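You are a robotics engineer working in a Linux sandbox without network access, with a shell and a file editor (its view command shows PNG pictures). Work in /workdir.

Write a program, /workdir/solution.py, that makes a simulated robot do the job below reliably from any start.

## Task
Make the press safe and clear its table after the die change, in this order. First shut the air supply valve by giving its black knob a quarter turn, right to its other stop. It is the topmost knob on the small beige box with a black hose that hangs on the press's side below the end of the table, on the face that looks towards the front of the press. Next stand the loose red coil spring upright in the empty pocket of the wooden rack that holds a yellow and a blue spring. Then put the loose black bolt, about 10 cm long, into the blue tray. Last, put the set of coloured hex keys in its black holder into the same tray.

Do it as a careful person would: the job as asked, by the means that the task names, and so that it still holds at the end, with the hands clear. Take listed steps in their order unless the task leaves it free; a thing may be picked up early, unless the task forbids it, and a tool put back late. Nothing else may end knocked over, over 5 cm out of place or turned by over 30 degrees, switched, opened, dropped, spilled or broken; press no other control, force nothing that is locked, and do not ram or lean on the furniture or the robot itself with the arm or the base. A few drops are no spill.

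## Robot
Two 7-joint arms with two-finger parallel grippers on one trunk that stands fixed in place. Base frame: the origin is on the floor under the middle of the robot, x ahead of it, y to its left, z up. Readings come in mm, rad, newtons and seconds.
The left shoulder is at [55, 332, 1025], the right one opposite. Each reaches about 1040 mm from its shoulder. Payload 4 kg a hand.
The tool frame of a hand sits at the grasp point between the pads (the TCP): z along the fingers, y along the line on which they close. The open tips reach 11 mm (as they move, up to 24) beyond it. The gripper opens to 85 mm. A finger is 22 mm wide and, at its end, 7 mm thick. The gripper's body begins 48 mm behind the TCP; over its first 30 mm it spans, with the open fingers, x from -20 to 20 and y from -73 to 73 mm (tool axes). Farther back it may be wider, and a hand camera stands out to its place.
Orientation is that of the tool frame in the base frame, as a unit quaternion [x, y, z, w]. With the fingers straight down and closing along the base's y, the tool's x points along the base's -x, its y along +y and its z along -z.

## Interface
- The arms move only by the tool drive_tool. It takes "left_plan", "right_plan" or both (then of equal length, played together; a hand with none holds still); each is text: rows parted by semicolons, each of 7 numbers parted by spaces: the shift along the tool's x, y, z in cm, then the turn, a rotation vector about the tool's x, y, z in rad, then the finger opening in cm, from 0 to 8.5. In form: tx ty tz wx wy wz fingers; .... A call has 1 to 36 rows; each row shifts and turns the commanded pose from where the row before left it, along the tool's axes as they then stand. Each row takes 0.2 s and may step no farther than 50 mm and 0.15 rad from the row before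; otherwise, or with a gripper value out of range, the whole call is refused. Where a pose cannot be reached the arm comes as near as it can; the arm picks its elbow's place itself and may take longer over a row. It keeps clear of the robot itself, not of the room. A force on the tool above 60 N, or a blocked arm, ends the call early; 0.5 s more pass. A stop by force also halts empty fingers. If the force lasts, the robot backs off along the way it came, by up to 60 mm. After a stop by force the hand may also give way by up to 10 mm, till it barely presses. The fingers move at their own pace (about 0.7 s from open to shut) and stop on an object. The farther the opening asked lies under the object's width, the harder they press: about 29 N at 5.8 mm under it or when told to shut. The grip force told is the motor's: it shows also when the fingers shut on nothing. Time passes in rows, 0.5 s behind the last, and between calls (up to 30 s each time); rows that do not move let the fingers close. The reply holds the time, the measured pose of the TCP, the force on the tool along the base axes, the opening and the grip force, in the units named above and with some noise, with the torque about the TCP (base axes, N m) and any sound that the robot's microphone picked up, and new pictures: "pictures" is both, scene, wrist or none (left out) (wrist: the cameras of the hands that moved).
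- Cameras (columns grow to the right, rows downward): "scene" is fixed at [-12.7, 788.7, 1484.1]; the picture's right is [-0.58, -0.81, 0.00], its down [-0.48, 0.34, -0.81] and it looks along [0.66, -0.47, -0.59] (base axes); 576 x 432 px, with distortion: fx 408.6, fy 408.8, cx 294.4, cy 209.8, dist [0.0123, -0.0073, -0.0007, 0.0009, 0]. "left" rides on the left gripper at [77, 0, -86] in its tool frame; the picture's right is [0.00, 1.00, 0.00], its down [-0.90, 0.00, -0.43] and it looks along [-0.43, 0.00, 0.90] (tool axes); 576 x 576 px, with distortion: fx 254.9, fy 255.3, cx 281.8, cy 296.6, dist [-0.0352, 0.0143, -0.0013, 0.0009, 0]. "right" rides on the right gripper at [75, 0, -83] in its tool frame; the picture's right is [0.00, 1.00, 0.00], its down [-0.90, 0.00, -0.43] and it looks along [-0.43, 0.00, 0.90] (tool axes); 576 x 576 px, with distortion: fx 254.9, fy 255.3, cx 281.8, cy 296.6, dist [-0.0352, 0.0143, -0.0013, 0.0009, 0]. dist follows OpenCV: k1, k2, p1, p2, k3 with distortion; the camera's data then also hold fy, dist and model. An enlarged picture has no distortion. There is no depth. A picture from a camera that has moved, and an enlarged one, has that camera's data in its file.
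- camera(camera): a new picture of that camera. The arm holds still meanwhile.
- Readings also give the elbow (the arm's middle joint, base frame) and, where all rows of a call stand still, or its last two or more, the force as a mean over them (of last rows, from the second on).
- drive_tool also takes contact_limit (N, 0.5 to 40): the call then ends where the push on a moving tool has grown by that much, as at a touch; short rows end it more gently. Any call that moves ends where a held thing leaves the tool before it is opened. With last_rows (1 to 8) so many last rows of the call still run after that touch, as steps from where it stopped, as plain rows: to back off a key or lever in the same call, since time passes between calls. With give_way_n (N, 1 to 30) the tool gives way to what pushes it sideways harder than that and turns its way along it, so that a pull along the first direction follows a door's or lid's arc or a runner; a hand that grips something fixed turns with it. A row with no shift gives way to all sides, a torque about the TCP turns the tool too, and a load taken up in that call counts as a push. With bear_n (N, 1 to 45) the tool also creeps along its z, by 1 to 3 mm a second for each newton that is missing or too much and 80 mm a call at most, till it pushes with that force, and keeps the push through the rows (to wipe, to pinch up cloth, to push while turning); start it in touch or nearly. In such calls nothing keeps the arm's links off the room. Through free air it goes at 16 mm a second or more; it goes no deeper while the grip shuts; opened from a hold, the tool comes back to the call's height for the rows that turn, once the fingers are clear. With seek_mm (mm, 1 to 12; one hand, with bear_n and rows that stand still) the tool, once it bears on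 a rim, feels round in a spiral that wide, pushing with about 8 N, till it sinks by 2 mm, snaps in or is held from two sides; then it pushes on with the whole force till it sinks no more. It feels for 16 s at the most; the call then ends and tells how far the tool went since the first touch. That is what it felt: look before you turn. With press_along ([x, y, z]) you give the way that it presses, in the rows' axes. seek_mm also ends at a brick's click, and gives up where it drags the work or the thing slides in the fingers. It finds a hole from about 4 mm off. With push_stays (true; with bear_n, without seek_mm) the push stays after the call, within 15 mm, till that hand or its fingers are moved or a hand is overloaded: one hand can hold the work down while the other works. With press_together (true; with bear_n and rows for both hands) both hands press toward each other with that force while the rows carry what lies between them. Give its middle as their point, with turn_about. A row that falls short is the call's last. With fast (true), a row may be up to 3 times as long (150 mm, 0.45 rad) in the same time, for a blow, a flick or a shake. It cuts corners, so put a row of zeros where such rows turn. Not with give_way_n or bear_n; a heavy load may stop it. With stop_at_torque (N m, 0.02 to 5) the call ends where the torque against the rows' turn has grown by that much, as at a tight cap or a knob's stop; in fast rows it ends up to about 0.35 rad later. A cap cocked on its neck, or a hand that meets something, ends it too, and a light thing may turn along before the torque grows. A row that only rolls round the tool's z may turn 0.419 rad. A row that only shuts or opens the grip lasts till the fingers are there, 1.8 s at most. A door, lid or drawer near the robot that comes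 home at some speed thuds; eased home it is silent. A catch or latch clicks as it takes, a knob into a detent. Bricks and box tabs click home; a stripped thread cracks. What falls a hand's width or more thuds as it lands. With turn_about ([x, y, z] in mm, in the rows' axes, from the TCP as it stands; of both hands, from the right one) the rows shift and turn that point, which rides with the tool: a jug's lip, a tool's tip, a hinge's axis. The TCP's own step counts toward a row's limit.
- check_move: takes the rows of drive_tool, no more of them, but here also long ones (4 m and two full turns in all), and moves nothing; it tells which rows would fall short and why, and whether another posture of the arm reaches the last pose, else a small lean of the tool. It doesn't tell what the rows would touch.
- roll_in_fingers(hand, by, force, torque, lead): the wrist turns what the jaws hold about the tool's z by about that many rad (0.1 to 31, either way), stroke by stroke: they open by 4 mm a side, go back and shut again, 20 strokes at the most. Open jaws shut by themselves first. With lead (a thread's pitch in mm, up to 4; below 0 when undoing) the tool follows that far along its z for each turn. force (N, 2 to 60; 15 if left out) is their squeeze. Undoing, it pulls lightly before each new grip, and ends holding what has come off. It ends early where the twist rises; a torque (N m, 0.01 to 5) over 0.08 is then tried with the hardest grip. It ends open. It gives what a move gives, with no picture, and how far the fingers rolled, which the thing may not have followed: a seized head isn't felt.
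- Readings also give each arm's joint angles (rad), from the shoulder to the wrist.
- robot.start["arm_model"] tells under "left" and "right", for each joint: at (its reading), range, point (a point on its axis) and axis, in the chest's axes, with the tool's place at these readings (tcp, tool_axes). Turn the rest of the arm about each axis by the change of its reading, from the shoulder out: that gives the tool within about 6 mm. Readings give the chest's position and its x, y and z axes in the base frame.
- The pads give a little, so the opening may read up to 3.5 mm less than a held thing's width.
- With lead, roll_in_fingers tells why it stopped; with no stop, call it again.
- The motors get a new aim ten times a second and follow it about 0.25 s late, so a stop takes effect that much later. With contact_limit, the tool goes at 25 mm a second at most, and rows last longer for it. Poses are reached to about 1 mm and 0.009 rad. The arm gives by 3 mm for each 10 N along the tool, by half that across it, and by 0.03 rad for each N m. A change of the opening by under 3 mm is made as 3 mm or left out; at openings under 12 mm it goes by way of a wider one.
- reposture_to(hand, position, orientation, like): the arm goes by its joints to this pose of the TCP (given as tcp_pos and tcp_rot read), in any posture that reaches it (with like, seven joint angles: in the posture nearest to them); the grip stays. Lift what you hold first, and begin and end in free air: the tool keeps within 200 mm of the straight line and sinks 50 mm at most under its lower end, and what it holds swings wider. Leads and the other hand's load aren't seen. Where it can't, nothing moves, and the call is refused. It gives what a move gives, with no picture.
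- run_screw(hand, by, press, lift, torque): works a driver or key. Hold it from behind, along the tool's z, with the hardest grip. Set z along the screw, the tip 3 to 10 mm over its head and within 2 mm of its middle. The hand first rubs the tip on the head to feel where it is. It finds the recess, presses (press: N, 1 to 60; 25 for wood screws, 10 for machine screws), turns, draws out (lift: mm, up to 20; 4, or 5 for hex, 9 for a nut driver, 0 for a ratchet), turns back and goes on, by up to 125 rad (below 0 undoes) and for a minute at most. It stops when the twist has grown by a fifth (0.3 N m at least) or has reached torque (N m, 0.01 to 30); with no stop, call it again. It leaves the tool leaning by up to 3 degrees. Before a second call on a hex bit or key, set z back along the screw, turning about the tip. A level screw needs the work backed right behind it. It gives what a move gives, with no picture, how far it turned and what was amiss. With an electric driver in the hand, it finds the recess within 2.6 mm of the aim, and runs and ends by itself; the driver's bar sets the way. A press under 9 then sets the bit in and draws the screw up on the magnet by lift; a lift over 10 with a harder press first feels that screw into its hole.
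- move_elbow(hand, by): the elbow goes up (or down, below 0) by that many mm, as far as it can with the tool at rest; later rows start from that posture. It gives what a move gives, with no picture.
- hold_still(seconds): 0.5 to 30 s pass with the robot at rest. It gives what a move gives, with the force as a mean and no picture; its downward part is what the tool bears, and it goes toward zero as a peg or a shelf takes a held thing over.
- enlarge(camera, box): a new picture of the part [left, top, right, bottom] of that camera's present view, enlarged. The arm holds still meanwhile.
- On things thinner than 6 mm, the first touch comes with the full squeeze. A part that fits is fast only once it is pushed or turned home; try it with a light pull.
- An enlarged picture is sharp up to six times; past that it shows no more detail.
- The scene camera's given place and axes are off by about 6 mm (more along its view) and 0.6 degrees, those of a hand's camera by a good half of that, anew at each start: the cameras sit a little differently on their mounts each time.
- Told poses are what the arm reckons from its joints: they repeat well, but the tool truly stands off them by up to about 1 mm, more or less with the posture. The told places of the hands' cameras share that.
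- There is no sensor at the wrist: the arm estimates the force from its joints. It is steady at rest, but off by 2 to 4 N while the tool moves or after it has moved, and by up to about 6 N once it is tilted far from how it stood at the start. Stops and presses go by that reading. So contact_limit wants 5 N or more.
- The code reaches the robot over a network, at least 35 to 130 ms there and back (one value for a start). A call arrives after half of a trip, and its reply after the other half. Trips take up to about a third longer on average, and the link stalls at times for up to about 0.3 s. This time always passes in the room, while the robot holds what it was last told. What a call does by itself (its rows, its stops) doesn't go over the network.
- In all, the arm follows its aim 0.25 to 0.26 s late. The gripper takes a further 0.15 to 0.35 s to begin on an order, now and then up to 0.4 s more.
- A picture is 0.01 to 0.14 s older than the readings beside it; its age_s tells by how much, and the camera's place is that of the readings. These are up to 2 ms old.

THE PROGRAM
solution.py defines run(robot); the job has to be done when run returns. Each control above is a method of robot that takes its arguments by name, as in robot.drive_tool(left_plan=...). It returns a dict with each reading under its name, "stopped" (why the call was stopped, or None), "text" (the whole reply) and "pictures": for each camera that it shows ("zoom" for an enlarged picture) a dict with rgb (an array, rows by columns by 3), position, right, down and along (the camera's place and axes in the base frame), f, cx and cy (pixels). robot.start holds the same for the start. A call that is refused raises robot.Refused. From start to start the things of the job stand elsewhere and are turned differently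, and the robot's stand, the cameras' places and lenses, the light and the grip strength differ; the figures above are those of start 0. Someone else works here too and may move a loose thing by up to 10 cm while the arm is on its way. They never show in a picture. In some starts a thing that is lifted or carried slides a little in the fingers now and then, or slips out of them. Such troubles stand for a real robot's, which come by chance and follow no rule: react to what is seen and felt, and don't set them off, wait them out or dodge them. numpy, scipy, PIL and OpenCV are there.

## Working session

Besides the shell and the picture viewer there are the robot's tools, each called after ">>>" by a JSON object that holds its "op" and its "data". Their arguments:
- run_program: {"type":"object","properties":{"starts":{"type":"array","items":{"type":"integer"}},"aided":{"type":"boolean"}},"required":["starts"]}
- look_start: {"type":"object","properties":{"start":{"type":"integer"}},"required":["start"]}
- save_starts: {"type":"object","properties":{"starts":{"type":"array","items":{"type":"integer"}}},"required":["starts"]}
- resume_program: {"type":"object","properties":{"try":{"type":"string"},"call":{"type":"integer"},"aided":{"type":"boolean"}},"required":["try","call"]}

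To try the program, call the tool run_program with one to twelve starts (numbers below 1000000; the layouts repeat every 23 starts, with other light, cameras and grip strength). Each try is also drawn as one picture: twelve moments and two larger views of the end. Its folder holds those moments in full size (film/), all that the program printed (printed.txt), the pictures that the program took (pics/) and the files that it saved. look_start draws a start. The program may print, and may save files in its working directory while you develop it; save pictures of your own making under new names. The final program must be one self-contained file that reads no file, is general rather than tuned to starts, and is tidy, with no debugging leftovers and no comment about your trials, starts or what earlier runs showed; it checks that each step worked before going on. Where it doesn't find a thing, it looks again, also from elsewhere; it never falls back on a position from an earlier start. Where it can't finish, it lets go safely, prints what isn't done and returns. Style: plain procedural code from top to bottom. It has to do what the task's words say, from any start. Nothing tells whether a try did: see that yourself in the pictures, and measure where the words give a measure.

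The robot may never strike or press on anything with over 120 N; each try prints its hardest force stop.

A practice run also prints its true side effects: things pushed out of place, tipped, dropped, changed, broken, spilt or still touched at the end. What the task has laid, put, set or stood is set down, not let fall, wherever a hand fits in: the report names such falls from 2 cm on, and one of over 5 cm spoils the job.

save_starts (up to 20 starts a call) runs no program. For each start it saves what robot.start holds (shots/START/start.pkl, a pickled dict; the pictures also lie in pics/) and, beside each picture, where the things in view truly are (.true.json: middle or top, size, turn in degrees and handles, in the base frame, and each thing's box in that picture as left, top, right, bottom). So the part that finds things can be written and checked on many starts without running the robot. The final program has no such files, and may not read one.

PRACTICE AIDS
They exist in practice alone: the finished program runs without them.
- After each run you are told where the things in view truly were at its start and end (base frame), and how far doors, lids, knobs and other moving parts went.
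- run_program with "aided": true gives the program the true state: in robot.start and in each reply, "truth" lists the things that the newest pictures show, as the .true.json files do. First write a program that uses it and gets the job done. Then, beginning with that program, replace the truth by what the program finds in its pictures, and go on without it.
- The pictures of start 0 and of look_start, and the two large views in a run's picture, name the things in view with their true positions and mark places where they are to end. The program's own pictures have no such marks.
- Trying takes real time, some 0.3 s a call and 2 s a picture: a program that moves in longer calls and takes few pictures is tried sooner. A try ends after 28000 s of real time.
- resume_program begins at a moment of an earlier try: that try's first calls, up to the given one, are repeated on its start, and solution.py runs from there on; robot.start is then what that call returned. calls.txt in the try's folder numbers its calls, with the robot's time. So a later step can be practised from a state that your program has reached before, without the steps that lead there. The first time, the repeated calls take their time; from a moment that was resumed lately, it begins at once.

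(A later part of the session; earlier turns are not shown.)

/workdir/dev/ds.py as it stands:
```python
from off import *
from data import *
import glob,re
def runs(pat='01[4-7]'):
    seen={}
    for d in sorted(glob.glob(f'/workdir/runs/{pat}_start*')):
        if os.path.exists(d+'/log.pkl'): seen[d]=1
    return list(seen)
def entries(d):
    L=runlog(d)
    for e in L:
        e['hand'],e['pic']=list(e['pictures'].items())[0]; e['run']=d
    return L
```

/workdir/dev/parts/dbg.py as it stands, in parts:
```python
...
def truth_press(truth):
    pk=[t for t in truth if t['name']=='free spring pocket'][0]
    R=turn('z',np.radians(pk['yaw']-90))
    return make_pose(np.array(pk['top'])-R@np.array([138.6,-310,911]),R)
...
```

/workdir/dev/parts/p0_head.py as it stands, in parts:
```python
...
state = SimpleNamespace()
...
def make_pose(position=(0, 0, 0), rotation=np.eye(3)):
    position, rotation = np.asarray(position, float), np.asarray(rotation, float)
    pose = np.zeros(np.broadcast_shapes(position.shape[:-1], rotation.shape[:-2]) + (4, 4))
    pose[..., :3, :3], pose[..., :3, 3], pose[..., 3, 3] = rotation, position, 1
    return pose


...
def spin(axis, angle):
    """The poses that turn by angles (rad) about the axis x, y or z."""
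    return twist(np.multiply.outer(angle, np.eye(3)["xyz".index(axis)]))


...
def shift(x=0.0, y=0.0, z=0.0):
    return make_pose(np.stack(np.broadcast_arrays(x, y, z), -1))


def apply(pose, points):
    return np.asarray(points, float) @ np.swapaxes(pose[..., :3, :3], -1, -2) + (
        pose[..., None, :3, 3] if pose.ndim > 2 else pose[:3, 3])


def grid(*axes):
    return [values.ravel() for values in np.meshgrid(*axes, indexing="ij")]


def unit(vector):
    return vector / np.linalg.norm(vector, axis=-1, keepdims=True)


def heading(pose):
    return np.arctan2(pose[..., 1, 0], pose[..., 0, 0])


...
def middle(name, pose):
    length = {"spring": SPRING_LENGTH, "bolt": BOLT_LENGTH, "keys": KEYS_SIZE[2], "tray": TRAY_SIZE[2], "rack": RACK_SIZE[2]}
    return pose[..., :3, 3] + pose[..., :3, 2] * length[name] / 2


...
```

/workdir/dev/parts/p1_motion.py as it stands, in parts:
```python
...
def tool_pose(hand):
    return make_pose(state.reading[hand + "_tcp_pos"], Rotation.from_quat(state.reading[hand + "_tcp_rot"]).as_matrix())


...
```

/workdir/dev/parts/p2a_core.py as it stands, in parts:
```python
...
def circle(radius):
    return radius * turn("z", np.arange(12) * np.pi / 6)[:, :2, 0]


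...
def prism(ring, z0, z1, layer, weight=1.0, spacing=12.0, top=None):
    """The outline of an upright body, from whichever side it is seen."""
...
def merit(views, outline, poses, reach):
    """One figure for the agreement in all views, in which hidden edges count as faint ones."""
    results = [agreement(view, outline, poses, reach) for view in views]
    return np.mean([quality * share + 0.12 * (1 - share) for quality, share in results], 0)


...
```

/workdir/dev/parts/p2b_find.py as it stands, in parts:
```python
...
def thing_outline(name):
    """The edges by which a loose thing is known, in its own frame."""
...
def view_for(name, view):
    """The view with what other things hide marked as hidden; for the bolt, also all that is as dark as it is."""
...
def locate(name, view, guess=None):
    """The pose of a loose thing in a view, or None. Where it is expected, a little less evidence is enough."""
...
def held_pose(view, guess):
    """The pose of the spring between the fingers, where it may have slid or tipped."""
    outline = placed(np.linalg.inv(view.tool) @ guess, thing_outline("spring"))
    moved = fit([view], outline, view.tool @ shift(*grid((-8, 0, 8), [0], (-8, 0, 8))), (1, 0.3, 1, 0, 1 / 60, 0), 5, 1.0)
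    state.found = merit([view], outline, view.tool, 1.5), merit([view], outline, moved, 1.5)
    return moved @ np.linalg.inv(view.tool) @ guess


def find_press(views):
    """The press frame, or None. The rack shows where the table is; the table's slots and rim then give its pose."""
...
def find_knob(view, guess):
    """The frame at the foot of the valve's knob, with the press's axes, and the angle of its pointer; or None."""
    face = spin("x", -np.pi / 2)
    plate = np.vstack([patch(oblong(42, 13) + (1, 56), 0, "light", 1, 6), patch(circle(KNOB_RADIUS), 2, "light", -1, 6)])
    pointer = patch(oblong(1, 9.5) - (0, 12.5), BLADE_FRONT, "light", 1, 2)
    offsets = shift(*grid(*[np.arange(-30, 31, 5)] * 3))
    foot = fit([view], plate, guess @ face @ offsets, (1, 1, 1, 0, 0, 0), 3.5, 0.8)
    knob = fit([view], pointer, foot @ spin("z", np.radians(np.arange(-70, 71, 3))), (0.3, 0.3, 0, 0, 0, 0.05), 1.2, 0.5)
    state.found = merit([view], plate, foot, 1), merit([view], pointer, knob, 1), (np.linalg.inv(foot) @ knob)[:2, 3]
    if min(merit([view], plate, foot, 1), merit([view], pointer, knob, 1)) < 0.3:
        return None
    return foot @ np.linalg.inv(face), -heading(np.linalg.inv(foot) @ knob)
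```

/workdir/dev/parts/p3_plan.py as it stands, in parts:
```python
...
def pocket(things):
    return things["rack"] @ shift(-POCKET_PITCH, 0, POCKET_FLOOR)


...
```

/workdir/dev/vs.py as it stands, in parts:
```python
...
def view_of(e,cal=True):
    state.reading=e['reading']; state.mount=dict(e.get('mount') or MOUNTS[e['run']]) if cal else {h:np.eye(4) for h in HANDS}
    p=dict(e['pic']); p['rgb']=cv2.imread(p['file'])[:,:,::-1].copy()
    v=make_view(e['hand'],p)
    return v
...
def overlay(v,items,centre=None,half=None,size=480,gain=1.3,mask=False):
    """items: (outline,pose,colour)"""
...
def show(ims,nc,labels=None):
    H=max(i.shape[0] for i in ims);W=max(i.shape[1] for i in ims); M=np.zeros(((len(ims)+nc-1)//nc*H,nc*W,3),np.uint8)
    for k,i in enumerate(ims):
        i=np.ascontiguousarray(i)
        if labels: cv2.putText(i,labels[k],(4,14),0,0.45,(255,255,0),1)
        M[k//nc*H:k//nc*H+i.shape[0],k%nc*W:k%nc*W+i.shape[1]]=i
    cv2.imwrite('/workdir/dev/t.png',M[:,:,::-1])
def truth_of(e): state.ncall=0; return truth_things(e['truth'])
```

View /workdir/dev/t.png

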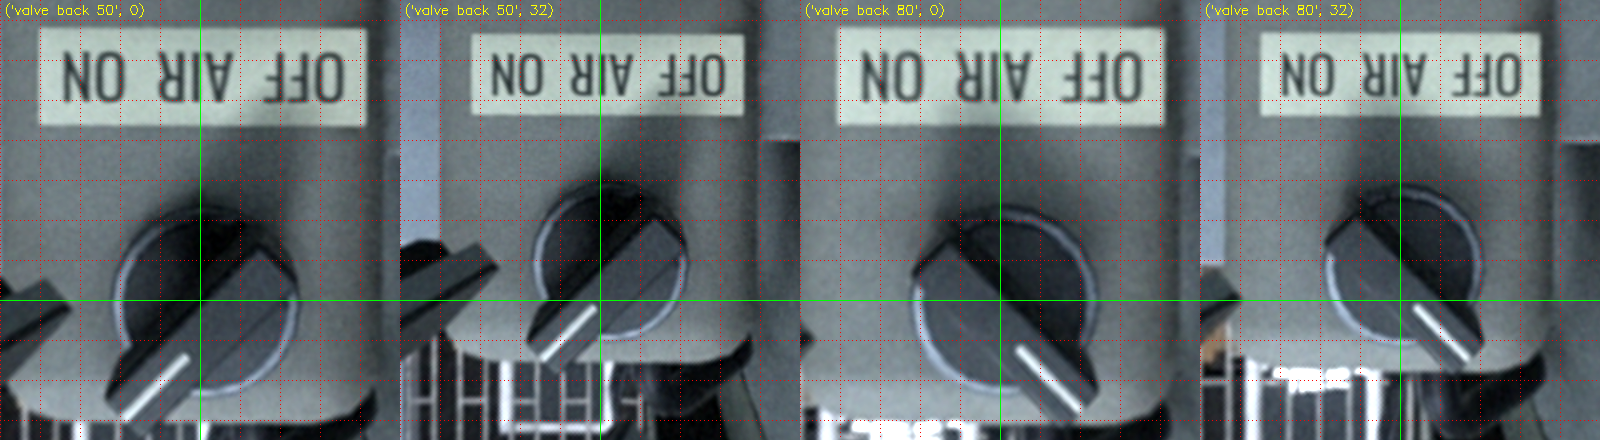

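```bash
cd /workdir/dev; sed -i 's/oblong(42, 13) + (1, 56)/oblong(40.8, 12.2) + (0.3, 55.7)/; s/oblong(1, 9.5) - (0, 12.5)/oblong(1, 9) - (0, 11.5)/' parts/p2b_find.py; cat > e11.py <<'E'
from vs import *
mode=sys.argv[1]; R=[]; t0=time.time()
for d in runs()[1:]:
    E=entries(d); P=truth_press(E[2]['truth'])
    if mode=='knob':
        for e in E:
            if not e['tag'].startswith('valve'): continue
            v=view_of(e); t=[t for t in e['truth'] if t['name']=='air supply valve'][0]; K=make_pose(t['pivot'],P[:3,:3])
            r=find_knob(v,K@shift(*state.random.normal(size=3)*8)@spin('z',state.random.normal()*0.005))
            if r is None: print('none',d,e['tag'],state.found); continue
            R.append([*(np.linalg.inv(K)@r[0])[:3,3],np.degrees(r[1])-t['now'],*state.found[:2],*state.found[2]])
    if mode=='press':
        state.press=None; state.things={}; r=find_press([view_of(e) for e in E[:2]])
        if r is None: print('none',d,state.found); continue
        D=np.linalg.inv(P)@r; R.append([*D[:2,3],np.degrees(heading(D)),*np.ravel(state.found)])
    if mode=='held':
        for i,e in enumerate(E):
            if e['tag']!='spring over': continue
            t=[t for t in e['truth'] if t['name']=='die spring'][0]; v=view_of(e)
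            G=make_pose(np.array(t['centre'],float)-(0,0,45)); g=G@shift(*state.random.normal(size=3)*(2,2,3))
            g[:3,3]-=v.tool[:3,1]*((g-G)[:3,3]@v.tool[:3,1])
            r=held_pose(v,g); L=v.tool[:3,:3].T
            print(d[-7:],t.get('tilt'),'tool tilt %.0f'%np.degrees(np.arccos(-v.tool[2,2])),'mid',(middle('spring',r)-t['centre']).round(1),'foot',(r-G)[:3,3].round(1),'lean %.1f'%np.degrees(np.arccos(r[2,2])),np.array(state.found))
if R: R=np.array(R,float); print(len(R),'mean',R.mean(0),'\nstd',R.std(0),'\nmin',R.min(0),'\nmax',R.max(0))
print(time.time()-t0)
E
export OMP_NUM_THREADS=1; (python e11.py knob; python e11.py held) > o1.txt & python e11.py press > o2.txt; wait; cat o1.txt o2.txt
```

```text
75 mean [ 0.11  1.24 -0.03 -0.35  0.68  0.84  0.03  0.25] 
std [1.   1.28 1.02 0.86 0.02 0.02 0.99 0.47] 
min [-5.83 -1.77 -1.58 -3.25  0.61  0.78 -1.22 -1.12] 
max [1.97 7.37 7.04 2.18 0.71 0.91 1.65 1.13]
21.494963884353638
_start1 0 tool tilt 45 mid [ 5.7 -0.5 -3.5] foot [ 9.8 -0.5 -3.3] lean 5.2 [0.48 0.69]
_start0 1 tool tilt 35 mid [ 0.1  0.8 -3.4] foot [-0.2  0.7 -3.4] lean 0.4 [0.27 0.67]
start16 1 tool tilt 30 mid [ 0.3 -1.6 -5.1] foot [ 1.  -1.7 -5.1] lean 1.0 [0.58 0.67]
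_start2 1 tool tilt 30 mid [ 1.4 -1.7 -3.6] foot [ 1.7 -1.7 -3.6] lean 0.3 [0.29 0.64]
_start3 1 tool tilt 30 mid [-3.8  0.7 -8.5] foot [-7.6  1.  -8.3] lean 4.8 [0.38 0.68]
_start5 0 tool tilt 30 mid [ 0.   0.  -2.7] foot [-0.8 -0.2 -2.7] lean 1.1 [0.56 0.7 ]
_start6 1 tool tilt 40 mid [-2.3 -0.1 -3.2] foot [-6.4  0.3 -3. ] lean 5.3 [0.61 0.65]
_start2 0 tool tilt 30 mid [ 2.3 -1.6 -4.1] foot [ 3.8 -1.7 -4.1] lean 1.9 [0.46 0.65]
_start3 1 tool tilt 30 mid [ 0.5  0.4 -8.2] foot [ 0.5  0.4 -8.2] lean 0.1 [0.41 0.68]
_start4 0 tool tilt 30 mid [-1.5  0.9 -2.9] foot [-4.9  0.8 -2.7] lean 4.3 [0.36 0.67]
_start8 1 tool tilt 30 mid [-4.4 -0.6 -5.3] foot [-10.   -0.6  -4.9] lean 7.2 [0.27 0.68]
_start9 1 tool tilt 30 mid [ 2.3 -1.4 -1.8] foot [ 4.3 -1.7 -1.8] lean 2.6 [0.41 0.68]
start10 1 tool tilt 35 mid [ 4.9  2.9 -1.6] foot [ 9.4  4.9 -1.3] lean 6.3 [0.25 0.61]
start12 0 tool tilt 30 mid [-0.6  0.6 -3.5] foot [-2.4  0.2 -3.4] lean 2.3 [0.29 0.65]
start13 0 tool tilt 30 mid [-0.6 -0.5 -5.5] foot [-1.7 -0.5 -5.4] lean 1.4 [0.16 0.67]
start14 0 tool tilt 40 mid [ 2.2 -0.7 -4. ] foot [ 3.9 -1.1 -4. ] lean 2.3 [0.22 0.61]
start15 0 tool tilt 30 mid [ 0.9 -2.1 -4.4] foot [ 1.2 -2.2 -4.4] lean 0.4 [0.17 0.69]
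start17 0 tool tilt 45 mid [ 6.2 -2.2 -3.6] foot [10.9 -2.2 -3.3] lean 6.0 [0.4  0.63]
start18 1 tool tilt 30 mid [-2.1 -0.9 -3.2] foot [-5.7 -1.8 -3. ] lean 4.7 [0.58 0.64]
start19 0 tool tilt 30 mid [-3.7 -0.4 -4.7] foot [-8.7 -1.8 -4.4] lean 6.6 [0.35 0.69]
start20 1 tool tilt 30 mid [ 1.3 -0.8 -9.1] foot [ 4.4 -1.4 -9. ] lean 4.1 [0.64 0.66]
start21 0 tool tilt 30 mid [ 0.2  0.3 -6.3] foot [ 0.1  0.3 -6.3] lean 0.1 [0.24 0.72]
start22 0 tool tilt 30 mid [ 2.   1.1 -3.2] foot [ 3.2  1.  -3.2] lean 1.5 [0.52 0.66]
_start7 0 tool tilt 35 mid [ 1.   1.2 -4.8] foot [ 1.5  1.4 -4.8] lean 0.7 [0.54 0.67]
11.044769048690796
25 mean [-0.66 -0.83  0.18  0.54  0.7   0.63  0.82] 
std [2.24 2.06 0.24 0.04 0.2  0.08 0.26] 
min [-7.68 -6.03 -0.25  0.47  0.5   0.37  0.38] 
max [2.51 2.84 0.72 0.61 0.99 0.75 1.  ]
199.8873438835144
```

```bash
cd /workdir/dev; cat > e12.py <<'E'
from vs import *
N={'spring':'die spring','bolt':'short slot bolt','keys':'hex key set'}
for n in N:
  out=[]
  for d in runs()[1:]:
    E=entries(d)
    for i,e in enumerate(E):
        if e['tag']!=n+' over': continue
        t=[t for t in e['truth'] if t['name']==N[n]]
        if not t: continue
        t=t[0]; state.reading=e['reading']; tool=tool_pose(e['hand'])
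        p=E[i-1]; state.reading=p['reading']; near=tool_pose(p['hand']); t0=[t for t in p['truth'] if t['name']==N[n]][0]
        pick=make_pose(-unit((0,0,1)-near[:3,2])*50)@near
        want=apply(tool@np.linalg.inv(pick),t0['centre']); dd=np.array(t['centre'])-want
        fwd=np.cross(tool[:3,1],(0,0,1))
        out.append(f"{d.split('start')[-1]}:({dd@fwd:.0f},{dd@tool[:3,1]:.0f},{dd[2]:.0f},t{t.get('tilt')})")
  print(n,*out)
E
python e12.py; grep -h -B3 -A1 "left the tool" /workdir/runs/01[4-7]*/debug.txt | cut -c1-150 | head -90
```

```text
spring 1:(0,-0,-3,t0) 0:(-1,0,1,t1) 16:(-1,-0,-2,t1) 2:(1,-2,0,t1) 3:(-2,1,-5,t1) 5:(-1,-0,2,t0) 6:(1,-0,1,t1) 2:(-0,-2,1,t0) 3:(-1,1,1,t1) 4:(1,2,-1,t0) 8:(1,1,1,t1) 9:(1,-1,1,t1) 10:(-1,-0,1,t1) 12:(1,2,-0,t0) 13:(-0,-2,-2,t0) 14:(-0,-0,1,t0) 15:(1,-0,0,t0) 17:(-1,0,-0,t0) 18:(-0,-0,0,t1) 19:(2,0,-1,t0) 20:(0,1,-2,t1) 21:(0,-1,-1,t0) 22:(-1,3,-1,t0) 7:(1,-1,-0,t0)
bolt 1:(-1,1,-0,t1) 0:(-1,2,-1,t1) 16:(-0,-1,0,t0) 2:(0,-1,-2,t0) 3:(-1,0,2,t0) 5:(-1,1,2,t0) 6:(-2,0,3,t1) 2:(1,1,-1,t1) 3:(1,1,-3,t1) 4:(-1,0,-1,t1) 8:(-1,-0,1,t1) 9:(-0,-1,-6,t0) 10:(0,-2,-1,t1) 12:(1,1,-1,t0) 13:(-2,-1,-0,t1) 14:(-0,0,1,t0) 15:(-1,-1,1,t1) 17:(1,-0,-1,t0) 18:(-0,1,-1,t0) 19:(1,0,0,t0) 20:(2,-2,-1,t0) 21:(-1,-1,1,t0) 22:(0,2,-4,t0) 7:(-1,1,2,t0)
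keys 1:(-11,-7,2,t2) 1:(1,-1,-4,t2) 0:(-1,-2,-1,t0) 0:(-0,-0,0,t0) 16:(-1,-2,-5,t3) 16:(-0,-0,1,t1) 2:(-7,-2,-3,t0) 2:(-0,-2,-1,t0) 3:(1,2,-0,t0) 3:(-2,-0,1,t0) 5:(-0,3,0,t1) 6:(-1,-1,1,t0) 2:(-9,-1,-1,t0) 2:(-1,-2,-3,t1) 3:(0,-2,-2,t0) 4:(-2,1,1,t0) 8:(-1,-0,-2,t1) 8:(0,0,-0,t1) 9:(-1,-1,-0,t0) 10:(0,0,1,t0) 12:(-0,-1,-3,t2) 13:(-0,-1,0,t0) 13:(1,-1,0,t1) 14:(-8,-0,4,t1) 14:(1,-1,0,t0) 15:(-6,-2,3,t1) 15:(0,-0,1,t0) 17:(-0,-2,-0,t0) 18:(-1,-2,-1,t0) 19:(1,2,1,t0) 20:(-3,0,-5,t1) 21:(0,0,1,t0) 22:(-4,1,-2,t0) 22:(-1,1,-3,t1) 7:(0,-0,3,t0)
  [107] 197.4 drive r [ 864.5 -250.2  973.1] w84.8 g0.0 F[-1.4, 0.2, 0.2]  
  [108] picture keys back 50 keys [ 886. -271.  914.] -74
  [109] 200.0 drive r [ 879.3 -264.8  926.8] w84.8 g0.0 F[-1.0, 2.0, 1.9]  
  [110] 201.7 drive r [ 879.2 -264.4  926.7] w35.8 g32.8 F[-1.4, 1.0, -1.9] stopped in row 1 (right hand): the held thing left the tool; the commanded
  [111] 202.6 drive r [ 879.3 -264.6  947.1] w35.8 g37.4 F[-0.3, 0.0, -2.8]  
--
  [45] picture spring back 50 spring [ 695. -492.  945.] 69
  [46] 87.4 drive r [ 689.  -490.2  983.2] w67.3 g0.1 F[-0.3, -0.5, -0.1]  
  [47] 89.3 drive r [ 689.  -490.2  983.7] w38.5 g36.1 F[-0.4, -0.4, -0.5]  
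  [48] 91.0 drive r [ 689.  -489.9 1076.7] w16.6 g1.2 F[-0.3, -0.2, 1.8] stopped in row 6 (right hand): the held thing left the tool; the commanded po
  [49] 92.5 drive r [ 689.  -490.1 1077. ] w32.8 g0.1 F[-0.4, -0.1, 2.0]  
--
  [65] picture bolt back 50 bolt [760.  74. 950.] 1
  [66] 126.9 drive r [750.4  69.5 988. ] w44.0 g0.0 F[-1.8, -0.1, -1.6]  
  [67] 128.8 drive r [750.3  69.1 987.4] w16.0 g44.1 F[-1.3, 0.2, -0.7]  
  [68] 130.4 drive r [ 750.3   69.4 1063.3] w0.0 g33.4 F[-1.1, 0.4, -1.3] stopped in row 5 (right hand): the held thing left the tool; the commanded p
  [69] 131.8 drive r [ 714.8   48.2 1143.7] w0.0 g33.7 F[-2.6, 1.2, -1.9]  
--
  [118] 225.9 drive r [ 878.1 -227.3  927.7] w64.3 g0.0 F[-1.8, 0.2, -0.2]  
  [119] 228.0 drive r [ 878.2 -227.8  928.2] w36.0 g43.8 F[-1.5, 2.1, 1.4]  
  [120] 228.9 drive r [ 878.2 -227.7  945.5] w36.0 g43.5 F[-1.4, 1.0, -3.6]  
  [121] 231.3 drive r [ 733.2 -269.8  951.7] w0.0 g33.7 F[-0.1, 2.2, 2.0] stopped in row 9 (right hand): the held thing left the tool; the commanded p
  [122] 232.2 drive r [ 720.4 -269.5  977.8] w0.0 g32.2 F[-0.4, 0.7, -1.1] stopped in row 2 (right hand): the held thing left the tool; the commanded 
  [123] 233.9 drive r [ 720.5 -269.2  977.9] w84.8 g0.1 F[-0.6, 0.8, -1.3]  
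--
  [45] picture spring back 50 spring [ 752. -271.  945.] 180
  [46] 91.3 drive r [ 746.7 -270.8  983.9] w67.1 g0.1 F[1.7, -0.2, 0.0]  
  [47] 93.9 drive r [ 747.3 -270.9  984.4] w38.9 g24.1 F[0.9, 0.1, 1.6]  
  [48] 95.6 drive r [ 747.3 -270.9 1078.7] w14.4 g1.6 F[0.1, 0.8, 0.4] stopped in row 6 (right hand): the held thing left the tool; the commanded pose
  [49] 96.8 drive r [ 747.  -270.9 1079. ] w30.8 g0.1 F[0.8, 0.2, -0.6]  
--
  [86] 158.8 drive r [1000.8 -406.8  971.4] w85.3 g0.1 F[1.8, 1.2, 1.4]  
  [87] picture keys back 50 keys [1033. -410.  914.] -157
  [88] 161.6 drive r [1022.6 -408.6  926.1] w85.3 g0.0 F[-0.2, 1.6, 0.9]  
  [89] 163.4 drive r [1022.9 -408.6  923.8] w35.9 g39.7 F[0.6, 1.4, 0.9] stopped in row 1 (right hand): the held thing left the tool; the commanded po
  [90] 165.3 drive r [1022.3 -408.7  995.2] w35.9 g40.3 F[1.5, 1.7, -1.9]  
--
  [89] 162.9 drive r [ 895.8 -259.   923.9] w64.5 g0.0 F[0.2, 1.2, 0.0]  
  [90] 164.8 drive r [ 895.9 -259.   924.6] w35.9 g35.9 F[1.2, 1.3, 1.1]  
  [91] 165.9 drive r [ 895.7 -259.   944.9] w35.9 g36.0 F[-0.9, 1.3, -2.8]  
  [92] 168.0 drive r [ 756.1 -297.1  949.4] w0.0 g28.5 F[0.3, 0.8, -0.5] stopped in row 5 (right hand): the held thing left the tool; the commanded po
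  [93] 169.4 drive r [ 712.3 -283.9 1027.1] w0.0 g28.7 F[-0.5, 0.7, 0.0]  
--
  [110] 206.0 drive r [ 682.2 -320.2  944.9] w36.0 g23.8 F[1.3, 0.5, 2.7] stopped in row 3 (right hand): the force on the tool changed by as much as w
  [111] 206.8 drive r [ 681.6 -320.2  952.6] w36.0 g23.9 F[-0.7, -0.8, -2.2]  
  [112] 207.8 drive r [ 682.1 -319.9  967.7] w36.0 g23.8 F[2.1, 0.0, -2.3]  
  [113] 209.1 drive r [ 773.4 -306.   968. ] w0.0 g2.2 F[0.4, -1.5, 1.7] stopped in row 4 (right hand): the held thing left the tool; the commanded po
  [114] 215.2 drive r [ 905.1 -285.1  938.5] w0.0 g18.2 F[0.5, -1.0, -0.8]  
```

```bash
cd /workdir/dev; cat > e13.py <<'E'
from vs import *
S=[]
for d in runs()[1:]:
    for i,e in enumerate(entries(d)):
        if e['tag']=='spring over':
            t=[t for t in e['truth'] if t['name']=='die spring'][0]; T=truth_of(e); v=view_of(e)
            state.press=truth_press(e['truth']); state.things=T
            rack=locate('rack',v,T['rack'])
            S.append((v,make_pose(np.array(t['centre'],float)-(0,0,45)),(pocket({'rack':rack})-pocket(T))[:2,3]))
for r,free,dz in ((19.5,0,0),(19.5,0,4),(19.5,1,0),(18.7,1,0),(18.7,1,4)):
    o=prism(circle(r),2,89,'red',1,6); R=[]
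    for v,G,er in S:
        f=fit([v],o,G@shift(z=dz)@shift(*grid((-5,0,5),(-5,0,5))),(1,1,free,0,0,0),4,1.0); D=(f-G)[:3,3]; R.append([np.hypot(*D[:2]),D[2],np.hypot(*(D[:2]-er)),np.hypot(*er),merit([v],o,f,1.5)])
    R=np.array(R); print(r,free,dz,np.percentile(R,[0,50,90,100],axis=0).T.round(1).tolist())
show([overlay(v,[(o,G,(0,255,0))],size=380) for v,G,_ in S[:8]],4)
E
python e13.py; grep -l "206.0 drive r \[ 682.2" /workdir/runs/*/debug.txt
```

```text
19.5 0 0 [[0.6, 1.7, 2.3, 2.8], [0.0, 0.0, 0.0, 0.0], [0.6, 1.6, 113.6, 114.4], [0.5, 1.5, 114.8, 116.0], [0.6, 0.6, 0.7, 0.7]]
19.5 0 4 [[0.9, 2.7, 4.3, 5.1], [4.0, 4.0, 4.0, 4.0], [0.2, 2.4, 111.8, 114.5], [0.5, 1.5, 114.8, 116.0], [0.4, 0.5, 0.5, 0.6]]
19.5 1 0 [[0.3, 1.3, 2.0, 3.0], [-6.4, -3.8, -2.5, -1.0], [0.5, 1.7, 113.8, 114.7], [0.5, 1.5, 114.8, 116.0], [0.6, 0.7, 0.7, 0.7]]
18.7 1 0 [[0.2, 1.6, 2.5, 2.7], [-2.3, 0.5, 1.8, 3.8], [0.8, 1.7, 113.6, 114.0], [0.5, 1.5, 114.8, 116.0], [0.6, 0.7, 0.7, 0.7]]
18.7 1 4 [[0.3, 1.6, 2.6, 3.2], [-1.9, 0.7, 2.0, 3.9], [0.8, 1.7, 113.4, 114.0], [0.5, 1.5, 114.8, 116.0], [0.6, 0.7, 0.7, 0.7]]
/workdir/runs/017_start22/debug.txt
```

View /workdir/dev/t.png

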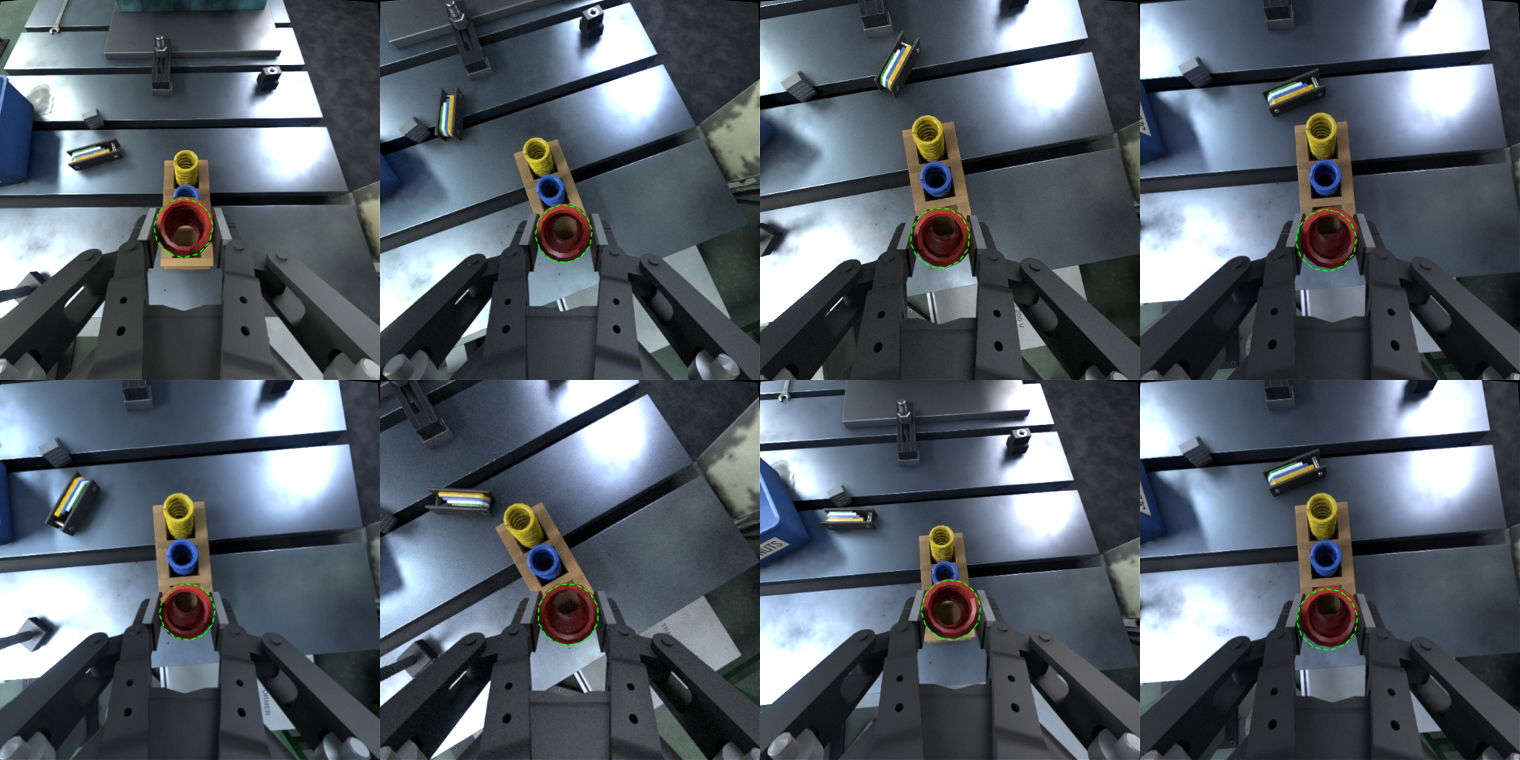

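```bash
cd /workdir/dev; cat > e14.py <<'E'
from vs import *
ims=[];lab=[]
o=prism(circle(18.7),2,89,'red',1,6)
for d in runs()[1:]:
    for i,e in enumerate(entries(d)):
        if e['tag']=='spring over':
            t=[t for t in e['truth'] if t['name']=='die spring'][0]; T=truth_of(e); v=view_of(e)
            state.press=P=truth_press(e['truth']); state.things=T
            rack=locate('rack',v,T['rack']); G=make_pose(np.array(t['centre'],float)-(0,0,45))
            f=fit([v],o,G@shift(*grid((-5,0,5),(-5,0,5))),(1,1,1,0,0,0),4,1.0)
            er=(pocket({'rack':rack})-pocket(T))[:3,3]@P[:3,:3]; es=(f-G)[:3,3]@P[:3,:3]
            print(d[-7:],[round(float(s),2) for s,_ in state.found],er[:2].round(1),es.round(1),(es-er)[:2].round(1))
            if abs(er[0])>10: ims.append(overlay(view_for('rack',v),[(thing_outline('rack'),T['rack'],(255,0,255)),(thing_outline('rack'),rack,(0,255,0))],middle('rack',rack),130,size=480,mask=True))
show(ims[:3],3)
E
python e14.py; sed -n '/\[10[0-9]\]/,/\[118\]/p' /workdir/runs/017_start22/debug.txt | cut -c1-170 | head -32
```

```text
_start1 [0.33, 0.46, 0.39] [ 0.1 -1.3] [ 0.7 -1.1  3.4] [0.5 0.2]
_start0 [0.33, 0.45, 0.43] [ 0.1 -1.7] [ 1.2 -0.4  1.3] [1.2 1.3]
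start16 [0.33, 0.48, 0.5] [114.3  -1.1] [ 0.6 -1.8  0.8] [-113.7   -0.7]
_start2 [0.33, 0.52, 0.5] [ 0.5 -2.6] [ 1.9 -1.7  0.8] [1.4 0.8]
_start3 [0.33, 0.49, 0.48] [0.2 0.5] [1.  1.  1.2] [0.8 0.5]
_start5 [0.33, 0.49, 0.48] [ 0.7 -0.1] [ 0.8 -0.6 -1.3] [ 0.2 -0.5]
_start6 [0.33, 0.43, 0.43] [115.5  -0.6] [ 0.8 -0.1  2. ] [-114.7    0.5]
_start2 [0.33, 0.51, 0.51] [116.   -2.1] [ 2.  -1.   0.7] [-114.     1.1]
_start3 [0.33, 0.48, 0.44] [0.4 0.8] [ 1.2  0.1 -1.7] [ 0.8 -0.7]
_start4 [0.33, 0.52, 0.49] [-0.7 -0.5] [2.3 0.4 0.7] [3.1 0.9]
_start8 [0.33, 0.51, 0.46] [-0.3 -2.1] [ 1.6 -0.3  0.5] [1.9 1.8]
_start9 [0.33, 0.5, 0.47] [ 0.1 -1.2] [ 1.2 -1.1  2.8] [1.1 0.1]
start10 [0.33, 0.45, 0.43] [-0.2 -0.5] [ 1.6 -0.2  0.9] [1.9 0.2]
start12 [0.33, 0.49, 0.48] [-0.7  1.3] [ 1.6 -0.4  0.3] [ 2.4 -1.7]
start13 [0.33, 0.48, 0.48] [-0.2 -0.8] [ 1.2 -0.6 -0. ] [1.4 0.2]
start14 [0.33, 0.42, 0.35] [-0.9 -3.7] [ 0.4 -0.4  0.7] [1.3 3.4]
start15 [0.33, 0.54, 0.5] [ 0.1 -2.2] [ 1.3 -2.3 -1.8] [ 1.2 -0.1]
start17 [0.33, 0.43, 0.4] [ 0.2 -2. ] [ 1.2 -2.3  1.3] [ 1.  -0.3]
start18 [0.33, 0.5, 0.46] [-0.4 -1.5] [ 1.2 -0.9 -1. ] [1.7 0.6]
start19 [0.33, 0.49, 0.51] [115.    1.1] [ 2.1 -0.8  0.7] [-112.9   -1.9]
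start20 [0.33, 0.51, 0.48] [ 0.2 -1.5] [ 0.4 -0.5 -1.7] [0.2 1. ]
start21 [0.33, 0.5, 0.48] [ 1.  -0.5] [ 1.9 -0.3  0.1] [0.9 0.2]
start22 [0.33, 0.5, 0.47] [0.5 0.1] [2.2 1.1 4. ] [1.7 1. ]
_start7 [0.33, 0.45, 0.46] [115.1  -0.1] [ 1.6  0.1 -0.4] [-113.5    0.2]
  [100] 193.4 drive r [ 864.3 -321.7 1045.7] w64.0 g0.0 F[-1.1, 0.4, -1.7]  
  [101] picture keys back 130 keys [ 911. -279.  914.] 52
  [102] 194.9 drive r [ 888.3 -297.8  972.1] w64.0 g0.1 F[-0.3, -0.1, 1.0]  
  [103] picture keys back 50 keys [ 911. -279.  914.] 52
  [104] 197.6 drive r [ 905.1 -285.5  927.9] w64.0 g0.1 F[0.1, 1.1, 1.3]  
  [105] 199.5 drive r [ 905.  -285.8  928.6] w36.0 g24.1 F[0.7, 0.9, 0.6]  
  [106] 200.6 drive r [ 905.  -285.1  966.2] w36.0 g23.7 F[1.2, -0.2, -1.3]  
  [107] 203.1 drive r [ 680.6 -320.   967.5] w36.0 g23.7 F[0.5, 1.6, -1.5]  
  [108] picture keys over keys [ 693. -322.  953.] 0
  [109] 204.0 drive r [ 682.  -319.3  967.5] w36.0 g23.9 F[1.4, 0.3, -2.1]  
  [110] 206.0 drive r [ 682.2 -320.2  944.9] w36.0 g23.8 F[1.3, 0.5, 2.7] stopped in row 3 (right hand): the force on the tool changed by as much as was asked; the  
  [111] 206.8 drive r [ 681.6 -320.2  952.6] w36.0 g23.9 F[-0.7, -0.8, -2.2]  
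  [112] 207.8 drive r [ 682.1 -319.9  967.7] w36.0 g23.8 F[2.1, 0.0, -2.3]  
  [113] 209.1 drive r [ 773.4 -306.   968. ] w0.0 g2.2 F[0.4, -1.5, 1.7] stopped in row 4 (right hand): the held thing left the tool; the commanded pose is now the 
  [114] 215.2 drive r [ 905.1 -285.1  938.5] w0.0 g18.2 F[0.5, -1.0, -0.8]  
  [115] 217.7 drive r [ 904.3 -286.2  926.3] w0.0 g17.4 F[1.1, 1.0, 1.9] stopped in row 10 (right hand): the force on the tool changed by as much as was asked; the 
  [116] 219.1 drive r [ 876.2 -312.8 1007. ] w0.0 g18.1 F[-0.8, 1.2, -0.3]  
  [117] 220.9 drive r [ 876.4 -312.4 1007.5] w84.8 g0.0 F[-0.5, 1.0, -0.2]  
  [118] picture keys left keys [ 696. -318.  914.] -2
```

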